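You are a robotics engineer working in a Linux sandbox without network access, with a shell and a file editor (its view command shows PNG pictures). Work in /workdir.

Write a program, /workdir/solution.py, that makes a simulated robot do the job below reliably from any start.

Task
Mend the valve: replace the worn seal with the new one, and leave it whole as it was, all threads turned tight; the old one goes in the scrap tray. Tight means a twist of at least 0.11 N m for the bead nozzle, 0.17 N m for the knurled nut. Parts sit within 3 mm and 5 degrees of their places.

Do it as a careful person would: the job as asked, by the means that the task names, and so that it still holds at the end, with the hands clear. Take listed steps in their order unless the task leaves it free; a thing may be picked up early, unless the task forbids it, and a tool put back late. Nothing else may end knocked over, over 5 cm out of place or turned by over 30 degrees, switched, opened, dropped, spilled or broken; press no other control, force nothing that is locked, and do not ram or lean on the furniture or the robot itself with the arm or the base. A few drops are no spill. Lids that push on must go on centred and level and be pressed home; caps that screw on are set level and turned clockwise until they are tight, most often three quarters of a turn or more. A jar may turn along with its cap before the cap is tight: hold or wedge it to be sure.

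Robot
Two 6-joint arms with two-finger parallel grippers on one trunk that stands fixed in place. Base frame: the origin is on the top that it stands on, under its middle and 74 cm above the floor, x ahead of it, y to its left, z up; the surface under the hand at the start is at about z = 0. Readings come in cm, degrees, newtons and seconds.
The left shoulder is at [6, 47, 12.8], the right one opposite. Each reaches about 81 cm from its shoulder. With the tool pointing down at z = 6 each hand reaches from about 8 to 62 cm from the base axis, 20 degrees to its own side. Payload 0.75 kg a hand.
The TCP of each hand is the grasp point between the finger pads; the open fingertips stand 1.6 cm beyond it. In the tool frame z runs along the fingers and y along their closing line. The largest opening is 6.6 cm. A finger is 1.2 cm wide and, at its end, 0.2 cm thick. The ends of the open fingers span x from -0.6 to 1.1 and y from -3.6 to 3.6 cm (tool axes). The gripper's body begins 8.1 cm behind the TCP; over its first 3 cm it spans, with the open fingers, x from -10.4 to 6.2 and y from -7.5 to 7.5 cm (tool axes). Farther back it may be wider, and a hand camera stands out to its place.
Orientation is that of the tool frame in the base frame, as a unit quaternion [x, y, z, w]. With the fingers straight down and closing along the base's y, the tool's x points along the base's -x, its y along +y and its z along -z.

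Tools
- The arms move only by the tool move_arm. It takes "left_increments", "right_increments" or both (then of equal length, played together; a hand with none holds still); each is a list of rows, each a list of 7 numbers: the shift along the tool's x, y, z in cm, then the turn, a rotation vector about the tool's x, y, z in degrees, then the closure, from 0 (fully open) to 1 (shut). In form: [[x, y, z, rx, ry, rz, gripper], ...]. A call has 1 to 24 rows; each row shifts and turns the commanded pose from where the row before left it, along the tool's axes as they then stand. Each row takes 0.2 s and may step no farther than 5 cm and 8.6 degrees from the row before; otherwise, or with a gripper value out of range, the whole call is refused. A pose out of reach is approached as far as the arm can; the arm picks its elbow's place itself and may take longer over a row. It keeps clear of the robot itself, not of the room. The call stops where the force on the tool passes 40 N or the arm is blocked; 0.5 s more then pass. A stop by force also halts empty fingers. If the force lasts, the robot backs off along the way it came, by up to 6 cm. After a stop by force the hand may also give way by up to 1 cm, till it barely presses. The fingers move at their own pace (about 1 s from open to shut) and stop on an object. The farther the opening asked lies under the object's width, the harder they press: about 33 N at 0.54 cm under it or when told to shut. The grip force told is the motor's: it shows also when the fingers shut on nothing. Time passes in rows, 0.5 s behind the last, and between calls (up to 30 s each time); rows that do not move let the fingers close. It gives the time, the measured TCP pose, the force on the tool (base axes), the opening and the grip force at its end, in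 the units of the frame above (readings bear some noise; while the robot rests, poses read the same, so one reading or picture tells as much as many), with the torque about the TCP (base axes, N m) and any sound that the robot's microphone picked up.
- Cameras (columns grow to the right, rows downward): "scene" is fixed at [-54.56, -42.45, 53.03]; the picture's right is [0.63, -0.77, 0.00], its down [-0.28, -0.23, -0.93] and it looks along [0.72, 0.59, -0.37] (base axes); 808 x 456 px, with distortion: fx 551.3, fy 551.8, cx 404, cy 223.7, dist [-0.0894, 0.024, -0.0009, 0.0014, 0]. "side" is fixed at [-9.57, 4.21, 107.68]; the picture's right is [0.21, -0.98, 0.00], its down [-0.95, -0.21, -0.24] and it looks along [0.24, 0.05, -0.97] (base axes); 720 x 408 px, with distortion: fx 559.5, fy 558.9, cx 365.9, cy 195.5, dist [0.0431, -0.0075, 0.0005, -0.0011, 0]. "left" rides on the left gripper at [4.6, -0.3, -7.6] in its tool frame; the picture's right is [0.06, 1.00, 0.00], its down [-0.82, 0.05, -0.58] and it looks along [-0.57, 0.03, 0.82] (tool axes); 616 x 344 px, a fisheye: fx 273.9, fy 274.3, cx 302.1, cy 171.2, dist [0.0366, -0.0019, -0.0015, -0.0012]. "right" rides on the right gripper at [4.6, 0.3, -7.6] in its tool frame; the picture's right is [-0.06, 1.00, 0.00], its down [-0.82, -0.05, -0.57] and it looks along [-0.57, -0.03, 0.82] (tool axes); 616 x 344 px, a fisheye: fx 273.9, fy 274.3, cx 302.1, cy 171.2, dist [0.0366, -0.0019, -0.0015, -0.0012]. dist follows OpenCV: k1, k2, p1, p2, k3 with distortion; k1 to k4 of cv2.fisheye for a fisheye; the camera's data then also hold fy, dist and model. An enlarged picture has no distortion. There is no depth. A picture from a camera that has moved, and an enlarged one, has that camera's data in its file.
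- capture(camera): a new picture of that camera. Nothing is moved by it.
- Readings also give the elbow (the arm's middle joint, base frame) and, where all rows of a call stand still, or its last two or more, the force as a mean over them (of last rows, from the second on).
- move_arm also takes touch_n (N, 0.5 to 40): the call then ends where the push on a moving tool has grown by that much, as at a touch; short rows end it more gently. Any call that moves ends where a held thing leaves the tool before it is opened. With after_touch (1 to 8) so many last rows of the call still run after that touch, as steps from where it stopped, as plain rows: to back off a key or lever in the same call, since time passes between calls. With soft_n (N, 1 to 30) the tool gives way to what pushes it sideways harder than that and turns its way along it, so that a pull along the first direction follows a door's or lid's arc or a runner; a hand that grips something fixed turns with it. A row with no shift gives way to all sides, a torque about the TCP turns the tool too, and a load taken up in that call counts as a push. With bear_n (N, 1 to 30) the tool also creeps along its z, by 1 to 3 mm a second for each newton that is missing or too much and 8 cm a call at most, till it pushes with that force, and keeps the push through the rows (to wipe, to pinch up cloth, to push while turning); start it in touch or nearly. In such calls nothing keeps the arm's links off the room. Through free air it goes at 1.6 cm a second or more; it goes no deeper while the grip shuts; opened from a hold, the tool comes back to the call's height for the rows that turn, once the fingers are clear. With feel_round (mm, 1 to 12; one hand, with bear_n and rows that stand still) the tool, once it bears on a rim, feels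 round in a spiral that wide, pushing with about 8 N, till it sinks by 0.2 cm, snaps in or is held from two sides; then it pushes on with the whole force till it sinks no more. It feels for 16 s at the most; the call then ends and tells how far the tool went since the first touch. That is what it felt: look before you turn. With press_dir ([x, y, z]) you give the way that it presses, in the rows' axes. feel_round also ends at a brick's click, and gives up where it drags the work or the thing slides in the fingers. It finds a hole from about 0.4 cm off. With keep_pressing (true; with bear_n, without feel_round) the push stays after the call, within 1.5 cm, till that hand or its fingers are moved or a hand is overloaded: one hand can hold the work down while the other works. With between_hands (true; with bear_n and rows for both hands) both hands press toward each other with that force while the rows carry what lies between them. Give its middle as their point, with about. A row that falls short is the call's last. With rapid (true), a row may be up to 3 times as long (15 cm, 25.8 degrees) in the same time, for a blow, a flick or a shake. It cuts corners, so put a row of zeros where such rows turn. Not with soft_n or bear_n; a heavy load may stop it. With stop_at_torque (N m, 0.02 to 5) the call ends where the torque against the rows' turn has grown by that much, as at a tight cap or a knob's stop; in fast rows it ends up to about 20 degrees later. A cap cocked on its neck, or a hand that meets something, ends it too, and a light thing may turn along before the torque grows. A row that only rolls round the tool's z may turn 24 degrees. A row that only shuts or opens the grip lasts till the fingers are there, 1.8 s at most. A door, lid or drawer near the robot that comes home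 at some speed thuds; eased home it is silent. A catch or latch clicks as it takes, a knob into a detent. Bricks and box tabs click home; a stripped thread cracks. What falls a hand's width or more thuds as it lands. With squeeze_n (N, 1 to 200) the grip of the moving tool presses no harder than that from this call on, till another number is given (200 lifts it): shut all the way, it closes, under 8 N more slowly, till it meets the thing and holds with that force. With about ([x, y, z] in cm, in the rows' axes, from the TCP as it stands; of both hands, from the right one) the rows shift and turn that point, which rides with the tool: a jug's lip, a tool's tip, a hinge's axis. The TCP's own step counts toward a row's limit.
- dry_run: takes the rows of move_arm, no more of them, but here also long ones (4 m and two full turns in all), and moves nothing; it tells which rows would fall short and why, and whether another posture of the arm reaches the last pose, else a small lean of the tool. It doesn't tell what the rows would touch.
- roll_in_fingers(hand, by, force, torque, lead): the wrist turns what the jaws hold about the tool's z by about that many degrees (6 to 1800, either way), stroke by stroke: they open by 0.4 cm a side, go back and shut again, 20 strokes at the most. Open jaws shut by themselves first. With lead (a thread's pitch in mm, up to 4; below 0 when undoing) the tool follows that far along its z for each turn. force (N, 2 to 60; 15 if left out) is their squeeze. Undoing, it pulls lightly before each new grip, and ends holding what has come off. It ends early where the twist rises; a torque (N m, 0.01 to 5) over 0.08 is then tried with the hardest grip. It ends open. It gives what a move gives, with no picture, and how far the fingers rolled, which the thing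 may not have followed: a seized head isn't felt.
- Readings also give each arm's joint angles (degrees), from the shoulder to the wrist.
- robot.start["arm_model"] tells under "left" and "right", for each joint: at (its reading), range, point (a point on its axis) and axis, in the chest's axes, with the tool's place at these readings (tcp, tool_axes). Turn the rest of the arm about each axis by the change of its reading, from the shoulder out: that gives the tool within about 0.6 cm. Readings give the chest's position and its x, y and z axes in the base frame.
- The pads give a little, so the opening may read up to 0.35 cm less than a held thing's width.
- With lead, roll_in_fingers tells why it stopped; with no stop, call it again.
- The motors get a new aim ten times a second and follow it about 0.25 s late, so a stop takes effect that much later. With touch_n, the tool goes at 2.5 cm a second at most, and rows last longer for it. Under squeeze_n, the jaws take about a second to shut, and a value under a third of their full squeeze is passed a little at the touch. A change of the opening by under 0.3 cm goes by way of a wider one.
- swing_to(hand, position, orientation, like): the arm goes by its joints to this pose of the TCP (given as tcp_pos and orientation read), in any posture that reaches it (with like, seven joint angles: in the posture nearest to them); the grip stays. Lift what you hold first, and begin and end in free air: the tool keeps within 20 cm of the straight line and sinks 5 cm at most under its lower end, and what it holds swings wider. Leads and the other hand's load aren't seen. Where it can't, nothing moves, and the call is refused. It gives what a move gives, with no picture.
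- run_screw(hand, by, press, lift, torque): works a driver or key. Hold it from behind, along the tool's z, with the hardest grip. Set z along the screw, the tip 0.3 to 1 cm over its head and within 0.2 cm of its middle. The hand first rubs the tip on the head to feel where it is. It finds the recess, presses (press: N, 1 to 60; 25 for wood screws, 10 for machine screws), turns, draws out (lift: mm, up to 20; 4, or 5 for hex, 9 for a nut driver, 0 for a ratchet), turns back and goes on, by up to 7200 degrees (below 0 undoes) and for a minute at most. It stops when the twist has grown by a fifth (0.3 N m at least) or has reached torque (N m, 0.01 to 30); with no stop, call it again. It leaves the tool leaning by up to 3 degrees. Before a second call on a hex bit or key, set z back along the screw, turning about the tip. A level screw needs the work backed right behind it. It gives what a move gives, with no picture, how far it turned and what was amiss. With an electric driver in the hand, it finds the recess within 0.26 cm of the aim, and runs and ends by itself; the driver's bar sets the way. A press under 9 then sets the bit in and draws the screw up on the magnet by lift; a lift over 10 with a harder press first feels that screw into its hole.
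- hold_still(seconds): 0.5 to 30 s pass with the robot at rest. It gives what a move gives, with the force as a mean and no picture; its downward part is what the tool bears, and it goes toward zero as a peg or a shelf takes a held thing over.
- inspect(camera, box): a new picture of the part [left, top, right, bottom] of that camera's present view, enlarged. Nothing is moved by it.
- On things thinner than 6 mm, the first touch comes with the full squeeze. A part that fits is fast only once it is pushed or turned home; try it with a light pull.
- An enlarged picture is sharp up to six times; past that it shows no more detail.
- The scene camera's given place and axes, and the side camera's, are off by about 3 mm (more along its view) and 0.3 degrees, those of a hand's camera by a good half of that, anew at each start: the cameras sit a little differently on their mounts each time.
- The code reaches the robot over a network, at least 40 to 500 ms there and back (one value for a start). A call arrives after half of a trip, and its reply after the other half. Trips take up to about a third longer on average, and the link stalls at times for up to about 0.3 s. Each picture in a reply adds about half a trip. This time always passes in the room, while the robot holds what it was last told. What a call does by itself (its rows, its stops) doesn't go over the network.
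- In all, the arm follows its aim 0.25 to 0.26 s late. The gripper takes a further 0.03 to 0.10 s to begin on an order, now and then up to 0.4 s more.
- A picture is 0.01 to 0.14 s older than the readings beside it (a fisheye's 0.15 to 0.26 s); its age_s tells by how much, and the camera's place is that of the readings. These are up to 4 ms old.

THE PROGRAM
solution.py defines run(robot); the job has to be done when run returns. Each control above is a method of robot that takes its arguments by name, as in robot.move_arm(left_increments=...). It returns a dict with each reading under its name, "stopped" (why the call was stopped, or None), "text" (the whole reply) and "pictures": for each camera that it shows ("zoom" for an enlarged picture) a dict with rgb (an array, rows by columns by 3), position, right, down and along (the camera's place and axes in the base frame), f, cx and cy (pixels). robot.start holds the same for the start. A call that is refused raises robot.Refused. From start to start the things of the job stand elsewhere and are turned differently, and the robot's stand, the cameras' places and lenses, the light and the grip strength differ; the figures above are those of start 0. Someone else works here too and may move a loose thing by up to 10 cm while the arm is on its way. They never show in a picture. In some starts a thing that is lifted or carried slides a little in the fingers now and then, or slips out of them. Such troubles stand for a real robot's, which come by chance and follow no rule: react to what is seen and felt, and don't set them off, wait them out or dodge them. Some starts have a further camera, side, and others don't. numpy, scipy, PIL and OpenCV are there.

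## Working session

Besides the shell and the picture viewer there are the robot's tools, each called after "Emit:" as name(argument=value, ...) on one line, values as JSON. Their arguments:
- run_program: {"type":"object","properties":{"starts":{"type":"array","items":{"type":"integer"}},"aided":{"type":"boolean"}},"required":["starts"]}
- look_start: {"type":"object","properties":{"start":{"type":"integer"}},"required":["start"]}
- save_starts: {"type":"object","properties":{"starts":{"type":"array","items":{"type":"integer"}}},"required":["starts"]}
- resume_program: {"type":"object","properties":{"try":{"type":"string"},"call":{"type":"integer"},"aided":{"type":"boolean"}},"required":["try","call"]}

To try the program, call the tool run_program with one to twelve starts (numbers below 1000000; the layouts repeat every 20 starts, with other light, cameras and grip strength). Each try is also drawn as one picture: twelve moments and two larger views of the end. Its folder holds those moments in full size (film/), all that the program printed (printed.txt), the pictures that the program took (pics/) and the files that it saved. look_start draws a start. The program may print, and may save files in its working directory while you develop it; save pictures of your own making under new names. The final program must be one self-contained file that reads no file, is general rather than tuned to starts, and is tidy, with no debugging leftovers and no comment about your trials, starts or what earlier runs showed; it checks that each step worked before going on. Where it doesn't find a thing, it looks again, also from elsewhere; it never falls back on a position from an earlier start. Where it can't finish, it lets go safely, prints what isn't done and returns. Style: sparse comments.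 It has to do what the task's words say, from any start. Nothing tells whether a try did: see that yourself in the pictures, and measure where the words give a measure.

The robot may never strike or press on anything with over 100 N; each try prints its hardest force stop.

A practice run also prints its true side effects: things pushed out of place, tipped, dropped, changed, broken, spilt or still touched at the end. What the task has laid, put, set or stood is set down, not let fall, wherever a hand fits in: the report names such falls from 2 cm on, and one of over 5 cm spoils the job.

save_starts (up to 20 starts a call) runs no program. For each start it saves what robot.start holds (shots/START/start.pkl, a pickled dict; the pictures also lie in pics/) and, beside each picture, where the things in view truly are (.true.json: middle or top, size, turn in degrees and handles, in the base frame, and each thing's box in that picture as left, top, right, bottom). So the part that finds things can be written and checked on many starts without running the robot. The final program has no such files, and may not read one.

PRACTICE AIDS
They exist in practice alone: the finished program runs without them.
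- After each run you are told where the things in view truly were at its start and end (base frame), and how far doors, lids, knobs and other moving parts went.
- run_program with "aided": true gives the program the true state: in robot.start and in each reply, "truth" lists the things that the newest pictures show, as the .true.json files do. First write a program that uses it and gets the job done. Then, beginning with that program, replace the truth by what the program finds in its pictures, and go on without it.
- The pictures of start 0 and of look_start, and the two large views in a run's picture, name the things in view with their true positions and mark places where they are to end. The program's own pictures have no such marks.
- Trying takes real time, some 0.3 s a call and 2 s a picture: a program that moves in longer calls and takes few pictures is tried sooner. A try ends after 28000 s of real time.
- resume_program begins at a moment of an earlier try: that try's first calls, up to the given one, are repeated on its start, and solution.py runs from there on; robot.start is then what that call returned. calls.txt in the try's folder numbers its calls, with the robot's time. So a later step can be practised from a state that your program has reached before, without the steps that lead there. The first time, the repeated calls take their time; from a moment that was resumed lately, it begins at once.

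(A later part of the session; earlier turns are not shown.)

```bash
cd /workdir && cat src/e_job.py
```

```text
# ---------------------------------------------------------------- the job

SWING, LEAN = 96, 40
ROOMS = 1.2, .6, .3, .1
NUT_TORQUE, NOZZLE_TORQUE = .17, .11


class Job(Bench):

    # -- where and how to hold

    def arm_for(self, part):
        """The arm that works on this part of the valve."""
        return max(self.arms, key=lambda arm: arm.bend(down(*part.home[:2, 3], 18, 0)) + 5 * (arm is self.arms[0]))

    def grips(self, arm, part, T, slant=0, turn=135):
        """Tool poses that close across a part lying at T, those along its axis first."""
        waist, found = part.grip - 1.1 if tilt(T) < 25 else min(part.grip - 1.1, 1.5), []
        spins = (arm.yaw, -arm.yaw) if part.long else spread(180, 15)[:-1] + (arm.yaw - heading(T)) * (tilt(T) < 25)
        for lean, spin in grid(spread(slant, 10), spins):
            grip = T @ pose(z=waist, rz=spin) @ pose(ry=180 - lean) @ pose(-.25, 0, -1.1)
            swerve = abs(wrap(heading(grip) - arm.yaw))
            if tilt(grip) > 176 - LEAN and abs(grip[2, 1]) < .3 and (swerve <= turn or part.long):
                sunk = lowest(part.shape, T) + .3 - lowest(fingers(part.opening), grip)
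                found.append((10 * abs(lean) + swerve + 600 * abs(grip[2, 1]), raised(grip, max(sunk, 0))))
        return [grip for _, grip in sorted(found, key=lambda one: one[0])]

    def grip_for(self, arm, part, T, rooms=ROOMS, slant=0, turn=135):
        """The best of the grips that the arm reaches with this much room round the hand."""
        others = self.placed(part)
        for room, grip in itertools.product(rooms, self.grips(arm, part, T, slant, turn)):
            if arm.reaches(grip, 9) and arm.reaches(arm.eased(raised(grip, 7))) and all(
                    clearance([(fingers(part.opening), U), (WRIST, U)], others) > room
                    for U in (grip, raised(grip, 3), arm.eased(raised(grip, 7)))):
                return grip
        return None

    def parking(self, takers):
        """A free pose on the table for the held part, as upright as the hand can lean, in reach of the takers."""
        arm, part, slant = self.arm, self.arm.held, self.arm.slant()
        rest = min(rest for rest in part.rests if abs(slant) - rest < LEAN + (15 if rest else 27))
        tip = np.clip(np.sign(slant) * rest, slant - LEAN, slant + LEAN)
        users = {arm, *takers}
        toward = sum(a.shoulder() for a in users)
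        shared = lambda p: len(users) == 1 and self.other(arm).bend(down(*p, 3, 0)) > 10
        places = sorted(grid(spread(30, 1.5), spread(33, 1.5)),
                        key=lambda p: np.linalg.norm(p - 8 * toward / np.linalg.norm(toward)) + 12 * shared(p))
        for (gap, room, bend), (x, y) in itertools.product(((3.7, 1.8, 34), (2.5, 1.2, 28), (1.7, .7, 27)), places):
            if apply(arm.frame, [x, y, 0])[0] < 7 or min(a.bend(down(x, y, 3, 0)) for a in users) < bend \
                    or clearance([(part.shape, pose(x, y))], self.placed()) < gap + 3 * (abs(slant) > 25):
                continue
            for yaw in [0] if part.long else arm.yaw + spread(45, 15):
                T, after = (lying(part.shape, x, y, 0, yaw, angle) for angle in (tip, np.sign(slant) * rest))
                tools = arm.holding(T), arm.eased(arm.holding(raised(T, 5)))
                if all(arm.reaches(U, spare) and self.room(arm, U, part.opening) > room
                       for U, spare in zip(tools, (7, 0))) \
                        and all(self.grip_for(a, part, after, [room], max(rest - 25, 0), 50) is not None for a in takers):
                    return T
        raise Trouble(f'there is no room for the {part.name}')

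    def tray_place(self):
        arm, places = self.arm, apply(self.tray.pose, grid(spread(2.5, .5), spread(4, .5), [.4]))
        cramped = np.maximum(20 - np.linalg.norm(places[:, :2] - arm.shoulder(), axis=1), 0)
        for place in places[np.argsort(np.linalg.norm(places - places[0], axis=1) + 2 * cramped)]:
            grip = self.grip_for(arm, self.worn, pose(*place), [.7])
            if grip is not None and arm.reaches(grip @ pose(.5)):
                return pose(*place, rz=heading(grip))
        raise Trouble('the scrap tray is out of reach')

    # -- taking and setting down

    def shut_on(self, part):
        arm, T = self.arm, part.pose
        arm.grip()
        part.lose()
        excess = arm.get('gripper_width') - part.width
        if not -.35 < excess < (.35 if tilt(T) < 25 else .8):
            raise Trouble(f'the fingers missed the {part.name}')
        grasp = inv(arm.tool()) @ T
        grasp = grasp @ pose(rz=0 if part.long else heading(inv(grasp)))
        arm.held, arm.grasp = part, pose(y=-part.middle(grasp)[1]) @ grasp

    def back_off(self, by):
        self.arm.lift(raised(self.arm.tool(), by), 2.)

    def let_go(self, T):
        """Open, rise, and see where the part has come to rest: at T, unless it was held aslant."""
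        arm = self.arm
        aslant, part = abs(arm.slant()) > 25, arm.release()
        arm.grip(max(part.opening, arm.get('gripper_width') + 1))
        self.back_off(5)
        if aslant or not self.spot(arm.look(), part, [T]):
            self.locate(part)

    def locate(self, part):
        """Find a part whose place is not known: in the valve if it was last there, else anywhere."""
        if part.pose is None and part.last is not None and part.home is not None \
                and np.hypot(*offset(part.last, part.home)[:2]) < 3:
            self.use(self.arm_for(part))
            self.travel(down(*part.home[:2, 3], 19, self.arm.yaw))
            self.spot(self.arm.look(), part, [part.home])
        if part.pose is None:
            self.search(part)

    def take(self, part, slant=0):
        """Take a loose part with the working arm."""
        arm, grip = self.arm, self.grip_for(self.arm, part, part.pose, ROOMS, slant)
        if grip is None:
            raise Trouble(f'the {arm.side} hand cannot get at the {part.name}')
        arm.grip(part.opening + .5 * (tilt(part.pose) > 25))
        self.travel(raised(grip, 7))
        for height, step in ((3, 1.5), (0, .7)):
            before = part.pose
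            if not self.spot(arm.look(), part, part.attitudes(before) if height else [before]) \
                    or angle(part.pose[:3, 2], before[:3, 2]) > 20:
                raise Trouble(f'the {part.name} does not lie as it did')
            grip = min(self.grips(arm, part, part.pose, slant, 180), key=lambda U: abs(offset(U, grip)[3:]).sum())
            arm.settle(raised(grip, arm.tool()[2, 3] - grip[2, 3]))
            arm.tare()
            if not arm.lower(raised(grip, height), step, 15 if height else 9):
                if arm.tool()[2, 3] > grip[2, 3] + .8:
                    part.lose()
                    raise Trouble(f'the fingers met something over the {part.name}')
                arm.shift(np.array([0, 0, .4, 0, 0, 0]))
        self.shut_on(part)
        self.back_off(3.5)

    def put(self, T):
        """Set the held part down on the table or in the tray."""
        arm = self.arm
        self.travel(arm.holding(raised(T, 4)))
        self.measure(arm.look())
        arm.tare()
        if not arm.lower(arm.holding(raised(T, .9)), 1., 15):
            self.fixtures.append((arm.held.shape, T))
            raise Trouble(f'something lies under the {arm.held.name}')
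        arm.lower(arm.holding(raised(T, -.7)), .25, 4)
        here = arm.tool() @ arm.grasp
        self.let_go(pose(*here[:2, 3], T[2, 3], rz=heading(here)))

    def park(self, *takers):
        self.put(self.parking(takers or [self.arm]))

    def move(self, part, arm):
        """Have whichever hand gets at a loose part park it for this arm."""
        for room, slant, taker in itertools.product(ROOMS, [0] if part.long else [0, 180], (arm, self.other(arm))):
            if self.grip_for(taker, part, part.pose, [room], slant) is not None:
                self.use(taker)
                self.take(part, slant)
                self.park(arm)
                return
        part.lose()
        raise Trouble(f'no hand can get at the {part.name}')

    def bring(self, part, arm):
        """Move and right a loose part till this arm can take it straight from above."""
        for _ in range(5):
            self.locate(part)
            if part.on_valve() or self.grip_for(arm, part, part.pose, ROOMS[:2]) is not None:
                return
            self.move(part, arm)
        raise Trouble(f'the {part.name} does not stand up')

    def pick(self, part, arm):
        self.bring(part, arm)
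        self.use(arm)
        (self.pull_off if part.on_valve() else self.take)(part)

    # -- work in the valve

    def reach_into_valve(self, part, grip):
        """Lower the open fingers round a part of the valve."""
        arm = self.arm
        arm.grip(part.opening)
        self.travel(raised(grip, max((18.6 if part.shape is NUT else 17.3) - grip[2, 3], 3)), .15)
        if not self.sight(arm.look()):
            part.lose()
            raise Trouble('the valve cannot be made out')
        arm.settle(raised(grip, arm.tool()[2, 3] - grip[2, 3]))
        arm.tare()
        if not (arm.lower(raised(grip, 1)) and arm.lower(grip, .5)) and arm.tool()[2, 3] > grip[2, 3] + .3:
            part.lose()
            raise Trouble(f'the fingers met something over the {part.name}')

    def pull_off(self, part):
        """Draw a part up out of the valve."""
        T = part.pose if part.long else pose(*part.pose[:3, 3])
        self.reach_into_valve(part, self.grips(self.arm, part, T)[0])
        self.shut_on(part)
        self.withdraw()

    def withdraw(self):
        arm, part = self.arm, self.arm.held
        clear = raised(part.home, max(part.entry, 12) + 1.8 - part.home[2, 3])
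        for attempt in range(5):
            if arm.lift(arm.holding(clear, heading(arm.tool()))):
                return
            arm.shift(np.array([0, 0, -.3, 0, 0, 0]))
            arm.wiggle(.35 + .05 * attempt, 3 * part.long)
            self.measure(arm.look())
        raise Trouble(f'the {part.name} sticks in the valve')

    def push_home(self, T):
        """Lower the held part into the valve, wiggling it where it catches."""
        arm, part = self.arm, self.arm.held
        at = lambda z: arm.holding(raised(T, z - T[2, 3]), arm.yaw)
        foot = lambda: (arm.tool() @ arm.grasp)[2, 3]
        self.travel(at(max(part.entry + 3, 15)), .15)
        for _ in range(4):
            view = arm.look()
            if not self.measure(view):
                raise Trouble(f'the {part.name} sits badly in the fingers')
            if not part.long:
                self.sight(view)
            arm.settle(at(foot()), .12)
            arm.tare()
            if arm.lower(at(part.entry + .4), .5):
                caught = []
                while len(caught) < 4 or caught[-4] - caught[-1] > .5:
                    arm.lower(at(T[2, 3] - .5), .3, 3.5, .16 if part.long else np.inf, .12)
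                    if foot() < T[2, 3] + .25:
                        return
                    caught.append(foot())
                    arm.wiggle(.3 + .1 * min(len(caught), 3), 3 * part.long)
                    self.measure(arm.look())
            self.withdraw()
            arm.lift(at(part.entry + 2.5))
        raise Trouble(f'the {part.name} does not go in')

    # -- threads

    def unscrew(self, nut):
        arm = self.arm
        start = down(*nut.home[:2, 3], 14.5, arm.yaw - SWING / 2)
        self.reach_into_valve(nut, start)
        for strokes in (26 if nut.seated() else 2, 3, 3, 4, 6, 10):
            for stroke in range(strokes):
                if stroke % 6 == 0:
                    arm.settle(start, .12)
                arm.send(arm.rolling(-SWING, 0, 1) + [[0] * 6 + [1]] + arm.rolling(SWING, nut.opening, 1), squeeze_n=200)
            arm.settle(raised(start, .15), .12)
            nut.pose = raised(nut.home, .6)
            self.shut_on(nut)
            if arm.lift(raised(start, 2.2), .5, 10):
                return
            arm.lower(start, .5, 25)
            nut.pose = arm.release().last
            arm.grip(nut.opening)
        raise Trouble(f'the {nut.name} does not come off')

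    def screw_down(self, nut):
        """Run a nut that sits on its stud down with a light grip, and tighten it where it gets stiff."""
        arm, twists = self.arm, []
        start = down(*nut.home[:2, 3], 14.3, arm.yaw + SWING / 2)
        self.reach_into_valve(nut, start)
        for _ in range(45):
            if len(twists) % 6 == 0:
                arm.settle(start, .12)
            arm.send(arm.rolling(SWING, 0, 2), squeeze_n=15)
            twists.append(arm.twist())
            pushed_aside = np.hypot(*offset(arm.tool(), start)[:2]) > .4
            if abs(arm.get('gripper_width') - nut.width) > .35 and not pushed_aside:
                nut.lose()
                raise Trouble(f'the {nut.name} is not on its stud')
            arm.send(arm.rolling(-SWING, nut.opening, 1))
            if pushed_aside or twists[-1] > min(np.median(twists), .06) + .075:
                if self.tighten(nut, start, SWING, NUT_TORQUE):
                    return
                arm.send(arm.rolling(-SWING, nut.opening))
                twists = []
        raise Trouble(f'the {nut.name} does not get tight')

    def tighten(self, part, start, swing, torque):
        """Twist clockwise in small steps; True where the wrist tells, twice over, well more than this torque."""
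        arm, idle, twists, turn = self.arm, [], [0], 0
        arm.settle(start, .1)
        for _ in range(4):
            arm.send(arm.rolling(2, part.opening))
            idle.append(arm.twist())
        arm.grip()
        if abs(arm.get('gripper_width') - part.width) > .35:
            raise Trouble(f'the fingers missed the {part.name}')
        while turn < swing - 8 and min(twists[-2:]) < torque + .07:
            step = min(np.clip(15 * (torque + .11 - twists[-1]), .5, 3), swing - 8 - turn)
            arm.send(arm.rolling(step, 0))
            twists.append(arm.twist() - np.mean(idle[1:]))
            turn += step
        arm.grip(part.opening)
        return np.median(twists[-3:]) > torque + .05

    # -- steps; each may be begun again from wherever a mishap left it

    def survey(self):
        if self.arm is None and not self.find_valve():
            raise Trouble('the valve is nowhere to be seen')
        self.use(self.arm_for(self.seal))

    def take_stock(self):
        self.locate(self.seal)
        self.locate(self.tray)

    def lay_out(self, *parts):
        for part in parts:
            self.bring(part, self.arm_for(part))

    def take_off(self, part):
        self.locate(part)
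        if part.on_valve():
            self.use(self.arm_for(part))
            (self.unscrew if part in self.nuts else self.pull_off)(part)
            self.park(*self.arms * (part is self.worn))
        elif part.pose[2, 3] > 5:
            self.move(part, self.arm_for(part))
        if part.pose[2, 3] > 5:
            raise Trouble(f'the {part.name} is still on the valve')

    def put_on(self, part):
        self.locate(part)
        if not part.seated():
            self.pick(part, self.arm_for(part))
            self.push_home(pose(*self.housing.pose[:2, 3] * .7) @ part.home if part is self.seat else part.home)
            self.let_go(part.home)
        if not part.seated():
            raise Trouble(f'the {part.name} is not seated')

    def screw_on(self, nut):
        self.locate(nut)
        if not nut.on_valve():
            self.pick(nut, self.arm_for(nut))
            self.push_home(raised(nut.home, .6))
            self.let_go(nut.home)
        if not nut.on_valve():
            raise Trouble(f'the {nut.name} is not on its stud')
        self.use(self.arm_for(nut))
        self.screw_down(nut)
        self.back_off(5)
        if not (self.spot(self.arm.look(), nut, [nut.home]) and nut.seated()):
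            raise Trouble(f'the {nut.name} is not down on the plate')

    def tighten_nozzle(self):
        self.use(self.arm_for(self.plate))
        nozzle, grip = Thing('bead nozzle', PLATE, width=2.1), down(*self.plate.pose[:2, 3], 14, self.arm.yaw + 15)
        self.reach_into_valve(nozzle, grip)
        for _ in range(12):
            if self.tighten(nozzle, grip, 45, NOZZLE_TORQUE):
                self.back_off(5)
                return
            self.arm.send(self.arm.rolling(-45, nozzle.opening))
        raise Trouble('the bead nozzle does not get tight')

    def scrap(self):
        self.locate(self.tray)
        self.locate(self.worn)
        if not self.in_tray():
            self.pick(self.worn, max(self.arms, key=lambda arm: arm.bend(down(*self.tray.pose[:2, 3], 6, 0))))
            view = self.look_at(self.tray.middle(self.tray.pose), 9, 0, WIDE)
            if not (view and self.spot(view, self.tray, [self.tray.pose])):
                self.tray.lose()
                self.search(self.tray)
            self.put(self.tray_place())
        if not self.in_tray():
            raise Trouble('the worn seal is not in the scrap tray')

    def in_tray(self):
        return (abs(apply(inv(self.tray.pose), self.worn.middle(self.worn.pose))) < (4.2, 5.7, 2.4)).all()

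    def steps(self):
        off = *self.nuts, self.plate, self.seat, self.housing, self.worn
        on = self.seal, self.housing, self.seat, self.plate
        return [('find the valve', self.survey), ('find the new seal and the tray', self.take_stock),
                *[(f'take off the {part.name}', functools.partial(self.take_off, part)) for part in off],
                ('lay out the parts', functools.partial(self.lay_out, *on, *self.nuts)),
                *[(f'fit the {part.name}', functools.partial(self.put_on, part)) for part in on],
                *[(f'screw on the {nut.name}', functools.partial(self.screw_on, nut)) for nut in self.nuts[::-1]],
                ('tighten the bead nozzle', self.tighten_nozzle), ('scrap the worn seal', self.scrap)]

    def recover(self):
        """Empty the working hand safely and lift it clear."""
        arm, part = self.arm, self.arm.held
        if part:
            here = arm.tool() @ arm.grasp
            if np.hypot(*offset(here, part.home)[:2]) > 1 or here[2, 3] > part.entry:
                self.back_off(2)
                self.park()
                return
            arm.tare()
            arm.lower(arm.holding(part.home, heading(arm.tool())), .3, 8, play=.12)
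            arm.release()
        arm.grip(np.clip(arm.get('gripper_width') + 1.3, 3.2, OPEN))
        self.back_off(np.clip(20 - arm.tool()[2, 3], 0, 6))

    def attempt(self, step, tries=8):
        for _ in range(tries):
            try:
                step()
                return True
            except (Trouble, self.robot.Refused) as trouble:
                print(f'Trouble: {trouble}.')
            if self.arm and step != self.recover:
                self.attempt(self.recover, 3)
        return False


def run(robot):
    job = Job(robot)
    steps = job.steps()
    while steps and job.attempt(steps[0][1]):
        del steps[0]
    if job.arm:
        job.attempt(functools.partial(job.rest, job.arm), 2)
    print('Not done: ' + ', '.join(name for name, _ in steps) + '.' if steps else 'The valve is mended.')
```

```bash
cd /workdir && cat src/d_bench.py
```

```text
# ---------------------------------------------------------------- the bench

FLOORS = 0, .4, .97, 7, 10.2, 12  # heights on which a loose part can come to rest


class Thing:
    """width, grip: the fingers' gap on it and the TCP's height over its foot.
    home: its pose in the valve. entry: the height at which it meets the valve on the way there.
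    rests: the angles by which it may lie tipped."""

    def __init__(self, name, shape, tint=None, width=0., grip=0., home=None, entry=0., rests=()):
        self.name, self.shape, self.tint, self.width, self.grip = name, shape, tint, width, grip
        self.home, self.entry, self.rests = home, entry, (0, *rests)
        self.pose, self.last = home, None
        self.long = shape.radius > 3
        self.opening = width + 1.3

    def middle(self, T):
        return apply(T, [0, 0, min(self.shape.middle[2], 1.6)])

    def on_valve(self):
        if self.pose is None or self.home is None:
            return False
        return self.pose[2, 3] > 5 and np.hypot(*offset(self.pose, self.home)[:2]) < 1.2 and tilt(self.pose) < 25

    def seated(self):
        if not self.on_valve():
            return False
        miss = offset(self.pose, self.home)
        return abs(miss[:3]).max() < .3 and tilt(self.pose) < 3 and (abs(miss[5]) < 4 or not self.long)

    def attitudes(self, T):
        """Every way in which it may lie in the place of T."""
        return [lying(self.shape, *self.middle(T)[:2], lowest(self.shape, T), heading(T) + turn, tip)
                for tip in self.rests for turn in (range(0, 360, 30) if tip % 180 else [0])]

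    def lose(self):
        if self.pose is not None:
            self.last, self.pose = self.pose, None


class Bench:
    """Where things are, and how the arms look at them and move among them."""

    def __init__(self, robot):
        self.robot, self.arm = robot, None
        self.arms = [Arm(robot, 'right'), Arm(robot, 'left')]
        self.nuts = [Thing('knurled nut', NUT, 'black', 2.4, 2.1, pose(0, y, 12), 13.25, (56, 92, 180))
                     for y in (-STUD, STUD)]
        self.plate = Thing('nozzle plate', PLATE, 'blue', 3.97, 2.3, pose(z=10.2), 13.25)
        self.seat = Thing('needle seat', SEAT, 'brass', 1.95, 3.1, pose(z=9), 11, (90, 180))
        self.housing = Thing('valve housing', HOUSING, 'steel', 3.96, 2.4, pose(z=7), 13.25)
        self.worn = Thing('worn seal', SEAL, 'brown', 1.93, 2.65, pose(z=7), 11, (103, 180))
        self.seal = Thing('new seal', SEAL, 'green', 1.93, 2.65, pose(z=7), 11, (103, 180))
        self.seal.pose = None
        self.tray, self.leaflet = Thing('scrap tray', TRAY, 'red'), Thing('leaflet', LEAFLET)
        self.things = [*self.nuts, self.plate, self.seat, self.housing, self.worn, self.seal, self.tray, self.leaflet]
        self.fixtures = [(STAND, pose())]

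    def placed(self, *but):
        return self.fixtures + [(t.shape, t.pose) for t in self.things if t.pose is not None and t not in but]

    def valve(self):
        return [(STAND, pose())] + [(t.shape, t.pose) for t in self.things if t.on_valve()]

    def other(self, arm):
        return self.arms[1 - self.arms.index(arm)]

    # -- seeing

    def fixed_views(self, frame):
        views = []
        for name in ('side', 'scene'):
            if name in self.robot.start['pictures']:
                picture = self.robot.capture(camera=name)['pictures'][name]
                views.append(View(picture, inv(frame) @ camera_pose(picture)))
                views[-1].sample_table(apply(inv(frame), BENCH))
        return views

    def find_valve(self):
        views = self.fixed_views(pose())
        x, y, yaw = best_place(views, valve_score, grid(range(8, 50), range(-30, 31), spread(30, 15)), (1, 1, 10))[0]
        T, fits = pose(x, y, rz=yaw), []
        things = [(shape, T @ U) for shape, U in self.valve()]
        for view in views:
            M = view.seek(things, T, grid(spread(4, .25), spread(4, .25), [0], [0], [0], spread(12, 3)))[0]
            fits.append(view.fit(things, T, [3, 3, .3, .3, .3, 10], M, widths=(2, 1.5, 1, 1)))
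        M, quality = max(fits, key=lambda fit: fit[1])
        if quality < .55:
            return False
        frame = pose(*(M @ T)[:2, 3], rz=heading(M @ T))
        for arm in self.arms:
            arm.frame = arm.first_frame = frame
        self.fixtures[1:] = [(POLE, inv(frame))] + [(FOOT, pose(*arm.shoulder())) for arm in self.arms]
        return True

    def find_leaflet(self, view):
        places = grid(range(2, 40, 2), range(-40, 41, 2), spread(45, 5))
        (x, y, yaw), score = best_place([view, *self.fixed_views(self.arm.frame)], leaflet_score, places, (2, 2, 5))
        if score > .6:
            self.leaflet.pose = pose(x, y, rz=yaw)

    def sight(self, view, doubt=0):
        """Correct the view and the arm by the valve's edges. doubt: degrees that the camera may be off."""
        things, M = self.valve(), np.eye(4)
        if doubt:
            turns = grid([0], [0], spread(1, 1), spread(doubt, .5), spread(doubt, .5), spread(.6 * doubt, 2))
            M = view.seek(things, view.camera, turns)[0]
        M, quality = view.fit(things, pose(z=11), np.repeat([.3, 1], 3) * (1 + doubt), M,
                              widths=(6, 4, 3, 2, 1.5, 1, 1))
        if quality > .55:
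            view.correct(M)
            self.arm.learn(view)
        return quality > .55

    def grounded(self, thing, T):
        """T, at rest on whatever lies under it."""
        others, (x, y, z) = self.placed(thing), thing.middle(T)
        floor = max(f for f in FLOORS if f == 0 or f < z and within([x, y, f - .1], others))
        return raised(T, floor - lowest(thing.shape, T))

    def match(self, view, thing, T, reach):
        """The pose near T that suits the picture (anywhere over T if that is the thing's home), and how well."""
        if T is thing.home:
            heights, tips = np.arange(0, thing.entry - T[2, 3] + .3, .1), spread(15 * thing.long, 1.5)
            nudges, play = grid([0], [0], heights, tips, [0], [0]), [.12, .12, 1, 3, 1, 1 if thing.long else .1]
            pivot = T
        else:
            T, across, tipped = self.grounded(thing, T), spread(reach, max(.1, reach / 15)), 25 < tilt(T) < 155
            turns = spread(10, 10) if tipped else spread(6 * reach * thing.long, 1.5)
            nudges = grid(across, across, [0], [0], [0], turns)
            play = [reach, reach, .4, .05, .05, 5 * reach if thing.long or tipped else .05]
            pivot = pose(*thing.middle(T))
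        things, others = [(thing.shape, T)], self.placed(thing)
        M, quality = view.fit(things, pivot, play, view.seek(things, pivot, nudges, others)[0], others)
        return M @ T, quality

    def plausible(self, view, thing, T):
        """Whether a thing could lie loose at T, and be seen there."""
        others = self.placed(thing)
        return abs(T[2, 3] - self.grounded(thing, T)[2, 3]) < 1.3 and (
            thing.long or view.open_to(thing.middle(T)[None] + (0, 0, .5), others)[0]
            and clearance([(thing.shape, raised(T, .5))], others) > -.5)

    def spot(self, view, thing, poses, reach=1.):
        """Look for a thing near any of these poses, and note where it is."""
        others, best, found = self.placed(thing), 0, None
        for start in poses:
            T, quality = self.match(view, thing, start, reach)
            if quality > .52 and view.share(thing.tint, thing.shape, T, others) > .3 \
                    and (start is thing.home or self.plausible(view, thing, T)):
                score = (quality - .45) * np.sqrt(len(view.outline([(thing.shape, T)], others))) \
                    + 5 * view.overlap(thing.shape, T, others)
                if score > best:
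                    best, found = score, T
        thing.lose()
        if found is not None and thing is self.seat and (len(poses) > 1 or tilt(found) > 25):
            found = self.right_way_round(view, found)
        thing.pose = found
        return found is not None

    def right_way_round(self, view, T):
        """The seat's pose T, or T end for end: only at its foot has the bore a lead-in."""
        ends = T, T @ pose(z=2 * SEAT.middle[2], rx=180)
        expected = min(ends, key=lambda U: angle(U[:3, 2], self.seat.last[:3, 2]))
        foot_near, foot_far = sorted(ends, key=lambda U: apply(inv(U), view.camera[:3, 3])[2])
        eye = apply(inv(foot_near), view.camera[:3, 3])
        if -eye[2] * view.f / (eye @ eye) < 16:
            return expected
        bore, mouth, face = view.ring_shades(foot_near, (.27, .36, .48))
        contrast = lambda ring: np.linalg.norm(ring - face, axis=1).mean()
        return foot_near if contrast(mouth) > (.4 if expected is foot_near else .53) * contrast(bore) else foot_far

    def hints(self, view, thing):
        """Poses at which the thing would stand in a patch of its colour, the likeliest first."""
        others, hints = self.placed(thing), []
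        rise, yaw_before = 1.4 * thing.middle(pose())[2], 0 if thing.last is None else heading(thing.last)
        for patch, floor in itertools.product(view.patches(thing.tint, others), FLOORS):
            uv = np.argwhere(patch)[:, ::-1]
            P = view.onto(uv[::len(uv) // 200 + 1], floor + rise)
            (x, y), _, yaw = cv2.minAreaRect(P[:, :2].astype(np.float32))
            if (abs(apply(self.arm.frame, [x, y, 0])[:2] - (30, 0)) > (35, 58)).any() \
                    or within([x, y, floor + .1], others) or floor and not within([x, y, floor - .1], others):
                continue
            for turn in (yaw, yaw + 90) if thing.long else (yaw_before,):
                T = pose(x, y, floor, rz=yaw_before + wrap(2 * (turn - yaw_before)) / 2)
                area = view.mask([(thing.shape, T)])
                hints.append(((area & patch).sum() / (area | patch).sum(), T))
        return [T for overlap, T in sorted(hints, key=lambda hint: -hint[0]) if overlap > .15]

    def measure(self, view):
        """Find how the held part sits in the fingers."""
        arm, others = self.arm, self.valve()
        things, view.screens = view.screens[1:], view.screens[:1]
        pivot = view.tool @ pose(.3, 0, .8)
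        play = [1, .15, 1, .7, 10, .7 if arm.held.long else .1]
        slides = grid(spread(1.2, .1), [0], spread(1.5, .1), [0], spread(20, 4), [0])
        kept, slid = (view.fit(things, pivot, play, start, others)
                      for start in (np.eye(4), view.seek(things, pivot, slides, others)[0]))
        M, quality = slid if slid[1] > kept[1] + .07 else kept
        if quality > .45:
            arm.grasp = inv(view.tool) @ M @ things[0][1]
        view.screens = arm.hand(view.tool)
        return quality > .45

    # -- moving

    def room(self, arm, T, width=None):
        return clearance(arm.hand(T, width) + [(WRIST, T)], self.placed())

    def way(self, start, goal):
        """Legs of poses across from over the start to over the goal, as low and straight as there is room."""
        arm = self.arm
        needed = min(1.5, self.room(arm, start) - .1, self.room(arm, arm.eased(goal)) - .1)
        middle, (low, high) = (start[:2, 3] + goal[:2, 3]) / 2, sorted((start[2, 3], goal[2, 3]))
        for via in sorted(grid(spread(12, 6), spread(12, 6)), key=np.linalg.norm):
            for z in np.arange(low, max(high, 26) + 1.5, 1.5):
                A, B = (raised(T, max(z - T[2, 3], 0)) for T in (start, goal))
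                stops = [A, pose(*middle + via, z) @ pose(*-B[:3, 3]) @ B, B] if via.any() else [A, B]
                legs = [arm.between(a, b) for a, b in zip(stops, stops[1:])]
                if all(self.room(arm, T) > needed for leg in legs for T in leg[::-1]) \
                        and all(arm.reaches(T) for leg in legs for T in leg[::-3]):
                    return A, legs, B
        raise Trouble(f'the {arm.side} arm has no free way')

    def travel(self, goal, within=.3):
        """Go up as far as needed, across, and down to the goal."""
        arm, start = self.arm, self.arm.tool()
        A, legs, B = self.way(start, goal)
        if A[2, 3] > start[2, 3]:
            arm.follow(arm.between(start, raised(A, .6)))
            arm.settle(raised(A, .3), .4)
        for leg in legs:
            arm.follow(leg)
        if B[2, 3] > goal[2, 3]:
            arm.settle(B, .4)
            arm.follow(arm.between(B, goal))
        arm.settle(goal, within)

    def rest(self, arm):
        self.arm = arm
        self.travel(inv(arm.frame) @ down(28, -44 * np.sign(arm.yaw), 30, 0), 1.)

    def use(self, arm):
        """Make this the working arm, with the other out of its way."""
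        if arm is not self.arm:
            self.rest(self.other(arm))
            self.arm = arm
        if len(arm.sightings) < 4:
            self.calibrate()

    def look_at(self, target, height, turn=0, box=NEAR):
        """A view of the target from this height over it, or from higher and farther back if need be."""
        arm, yaw = self.arm, self.arm.yaw + turn * np.sign(self.arm.yaw)
        away, places = arm.shoulder() - target[:2], []
        swerve = wrap(np.degrees(np.arctan2(*-away[::-1])) - yaw)
        for rise, back in grid(range(0, 16, 5), spread(28, 2)):
            x, y = target[:2] + back * away / np.linalg.norm(away)
            T = down(x, y, target[2] + height + rise, yaw + np.clip(swerve, -4 * abs(back), 4 * abs(back)))
            T = T @ pose(.3 * (height + rise) - 1)
            blind = not within(target, self.placed()) and hidden(target, apply(T, [4.6, 0, -7.6]), self.placed())
            places.append((rise + abs(back) + 20 * blind, T))
        for _, T in sorted(places, key=lambda place: place[0]):
            if arm.reaches(T, 8) and self.room(arm, T) > 3:
                self.travel(T, 1.)
                return arm.look(box)
        return None

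    def calibrate(self):
        arm = self.arm
        arm.grip(OPEN)
        for height, turn in ((19, -90), (14, -40), (13, 45), (12, 0), (16, 0), (16, -60), (15, 20)):
            view = self.look_at(np.array([0, 0, 10.]), height, turn)
            if view and self.sight(view, 4 if arm.sightings else 10) and self.leaflet.pose is None:
                self.find_leaflet(arm.look(WIDE))
            if len(arm.sightings) >= 4:
                return
        raise Trouble(f'the {arm.side} hand does not see the valve')

    def whereabouts(self, thing):
        """Where to look for a thing, and with the hand turned how far."""
        last = [] if thing.last is None else [np.r_[thing.last[:2, 3], 1]]
        yield from itertools.product(last, [0])
        for view in self.fixed_views(self.arm.frame):
            yield from ((thing.middle(T), 0) for T in self.hints(view, thing)[:2])
        yield from itertools.product(last, (-90, 90))
        for x, y in ((18, -25), (35, -25), (15, 0), (42, 0), (35, 25), (18, 25)):
            yield apply(inv(self.arm.frame), [x, y, 1]), 0

    def face(self, target):
        """Change to the other arm, if the working one is empty and cannot well get over the target."""
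        above = down(*target[:2], 12, 0)
        if not self.arm.held and self.arm.bend(above) < 32:
            self.use(max(self.arms, key=lambda arm: arm.bend(above)))

    def search(self, thing):
        """Find a loose thing, wherever and however it lies."""
        for target, turn in self.whereabouts(thing):
            self.face(target)
            wide = self.look_at(target, 15, turn, WIDE)
            for T in self.hints(wide, thing)[:3] if wide else ():
                self.face(T[:3, 3])
                close = self.look_at(thing.middle(T), 10, turn, WIDE if thing is self.tray else NEAR)
                if close and self.spot(close, thing, thing.attitudes(T), 1.5):
                    return
        raise Trouble(f'the {thing.name} is nowhere to be seen')
```

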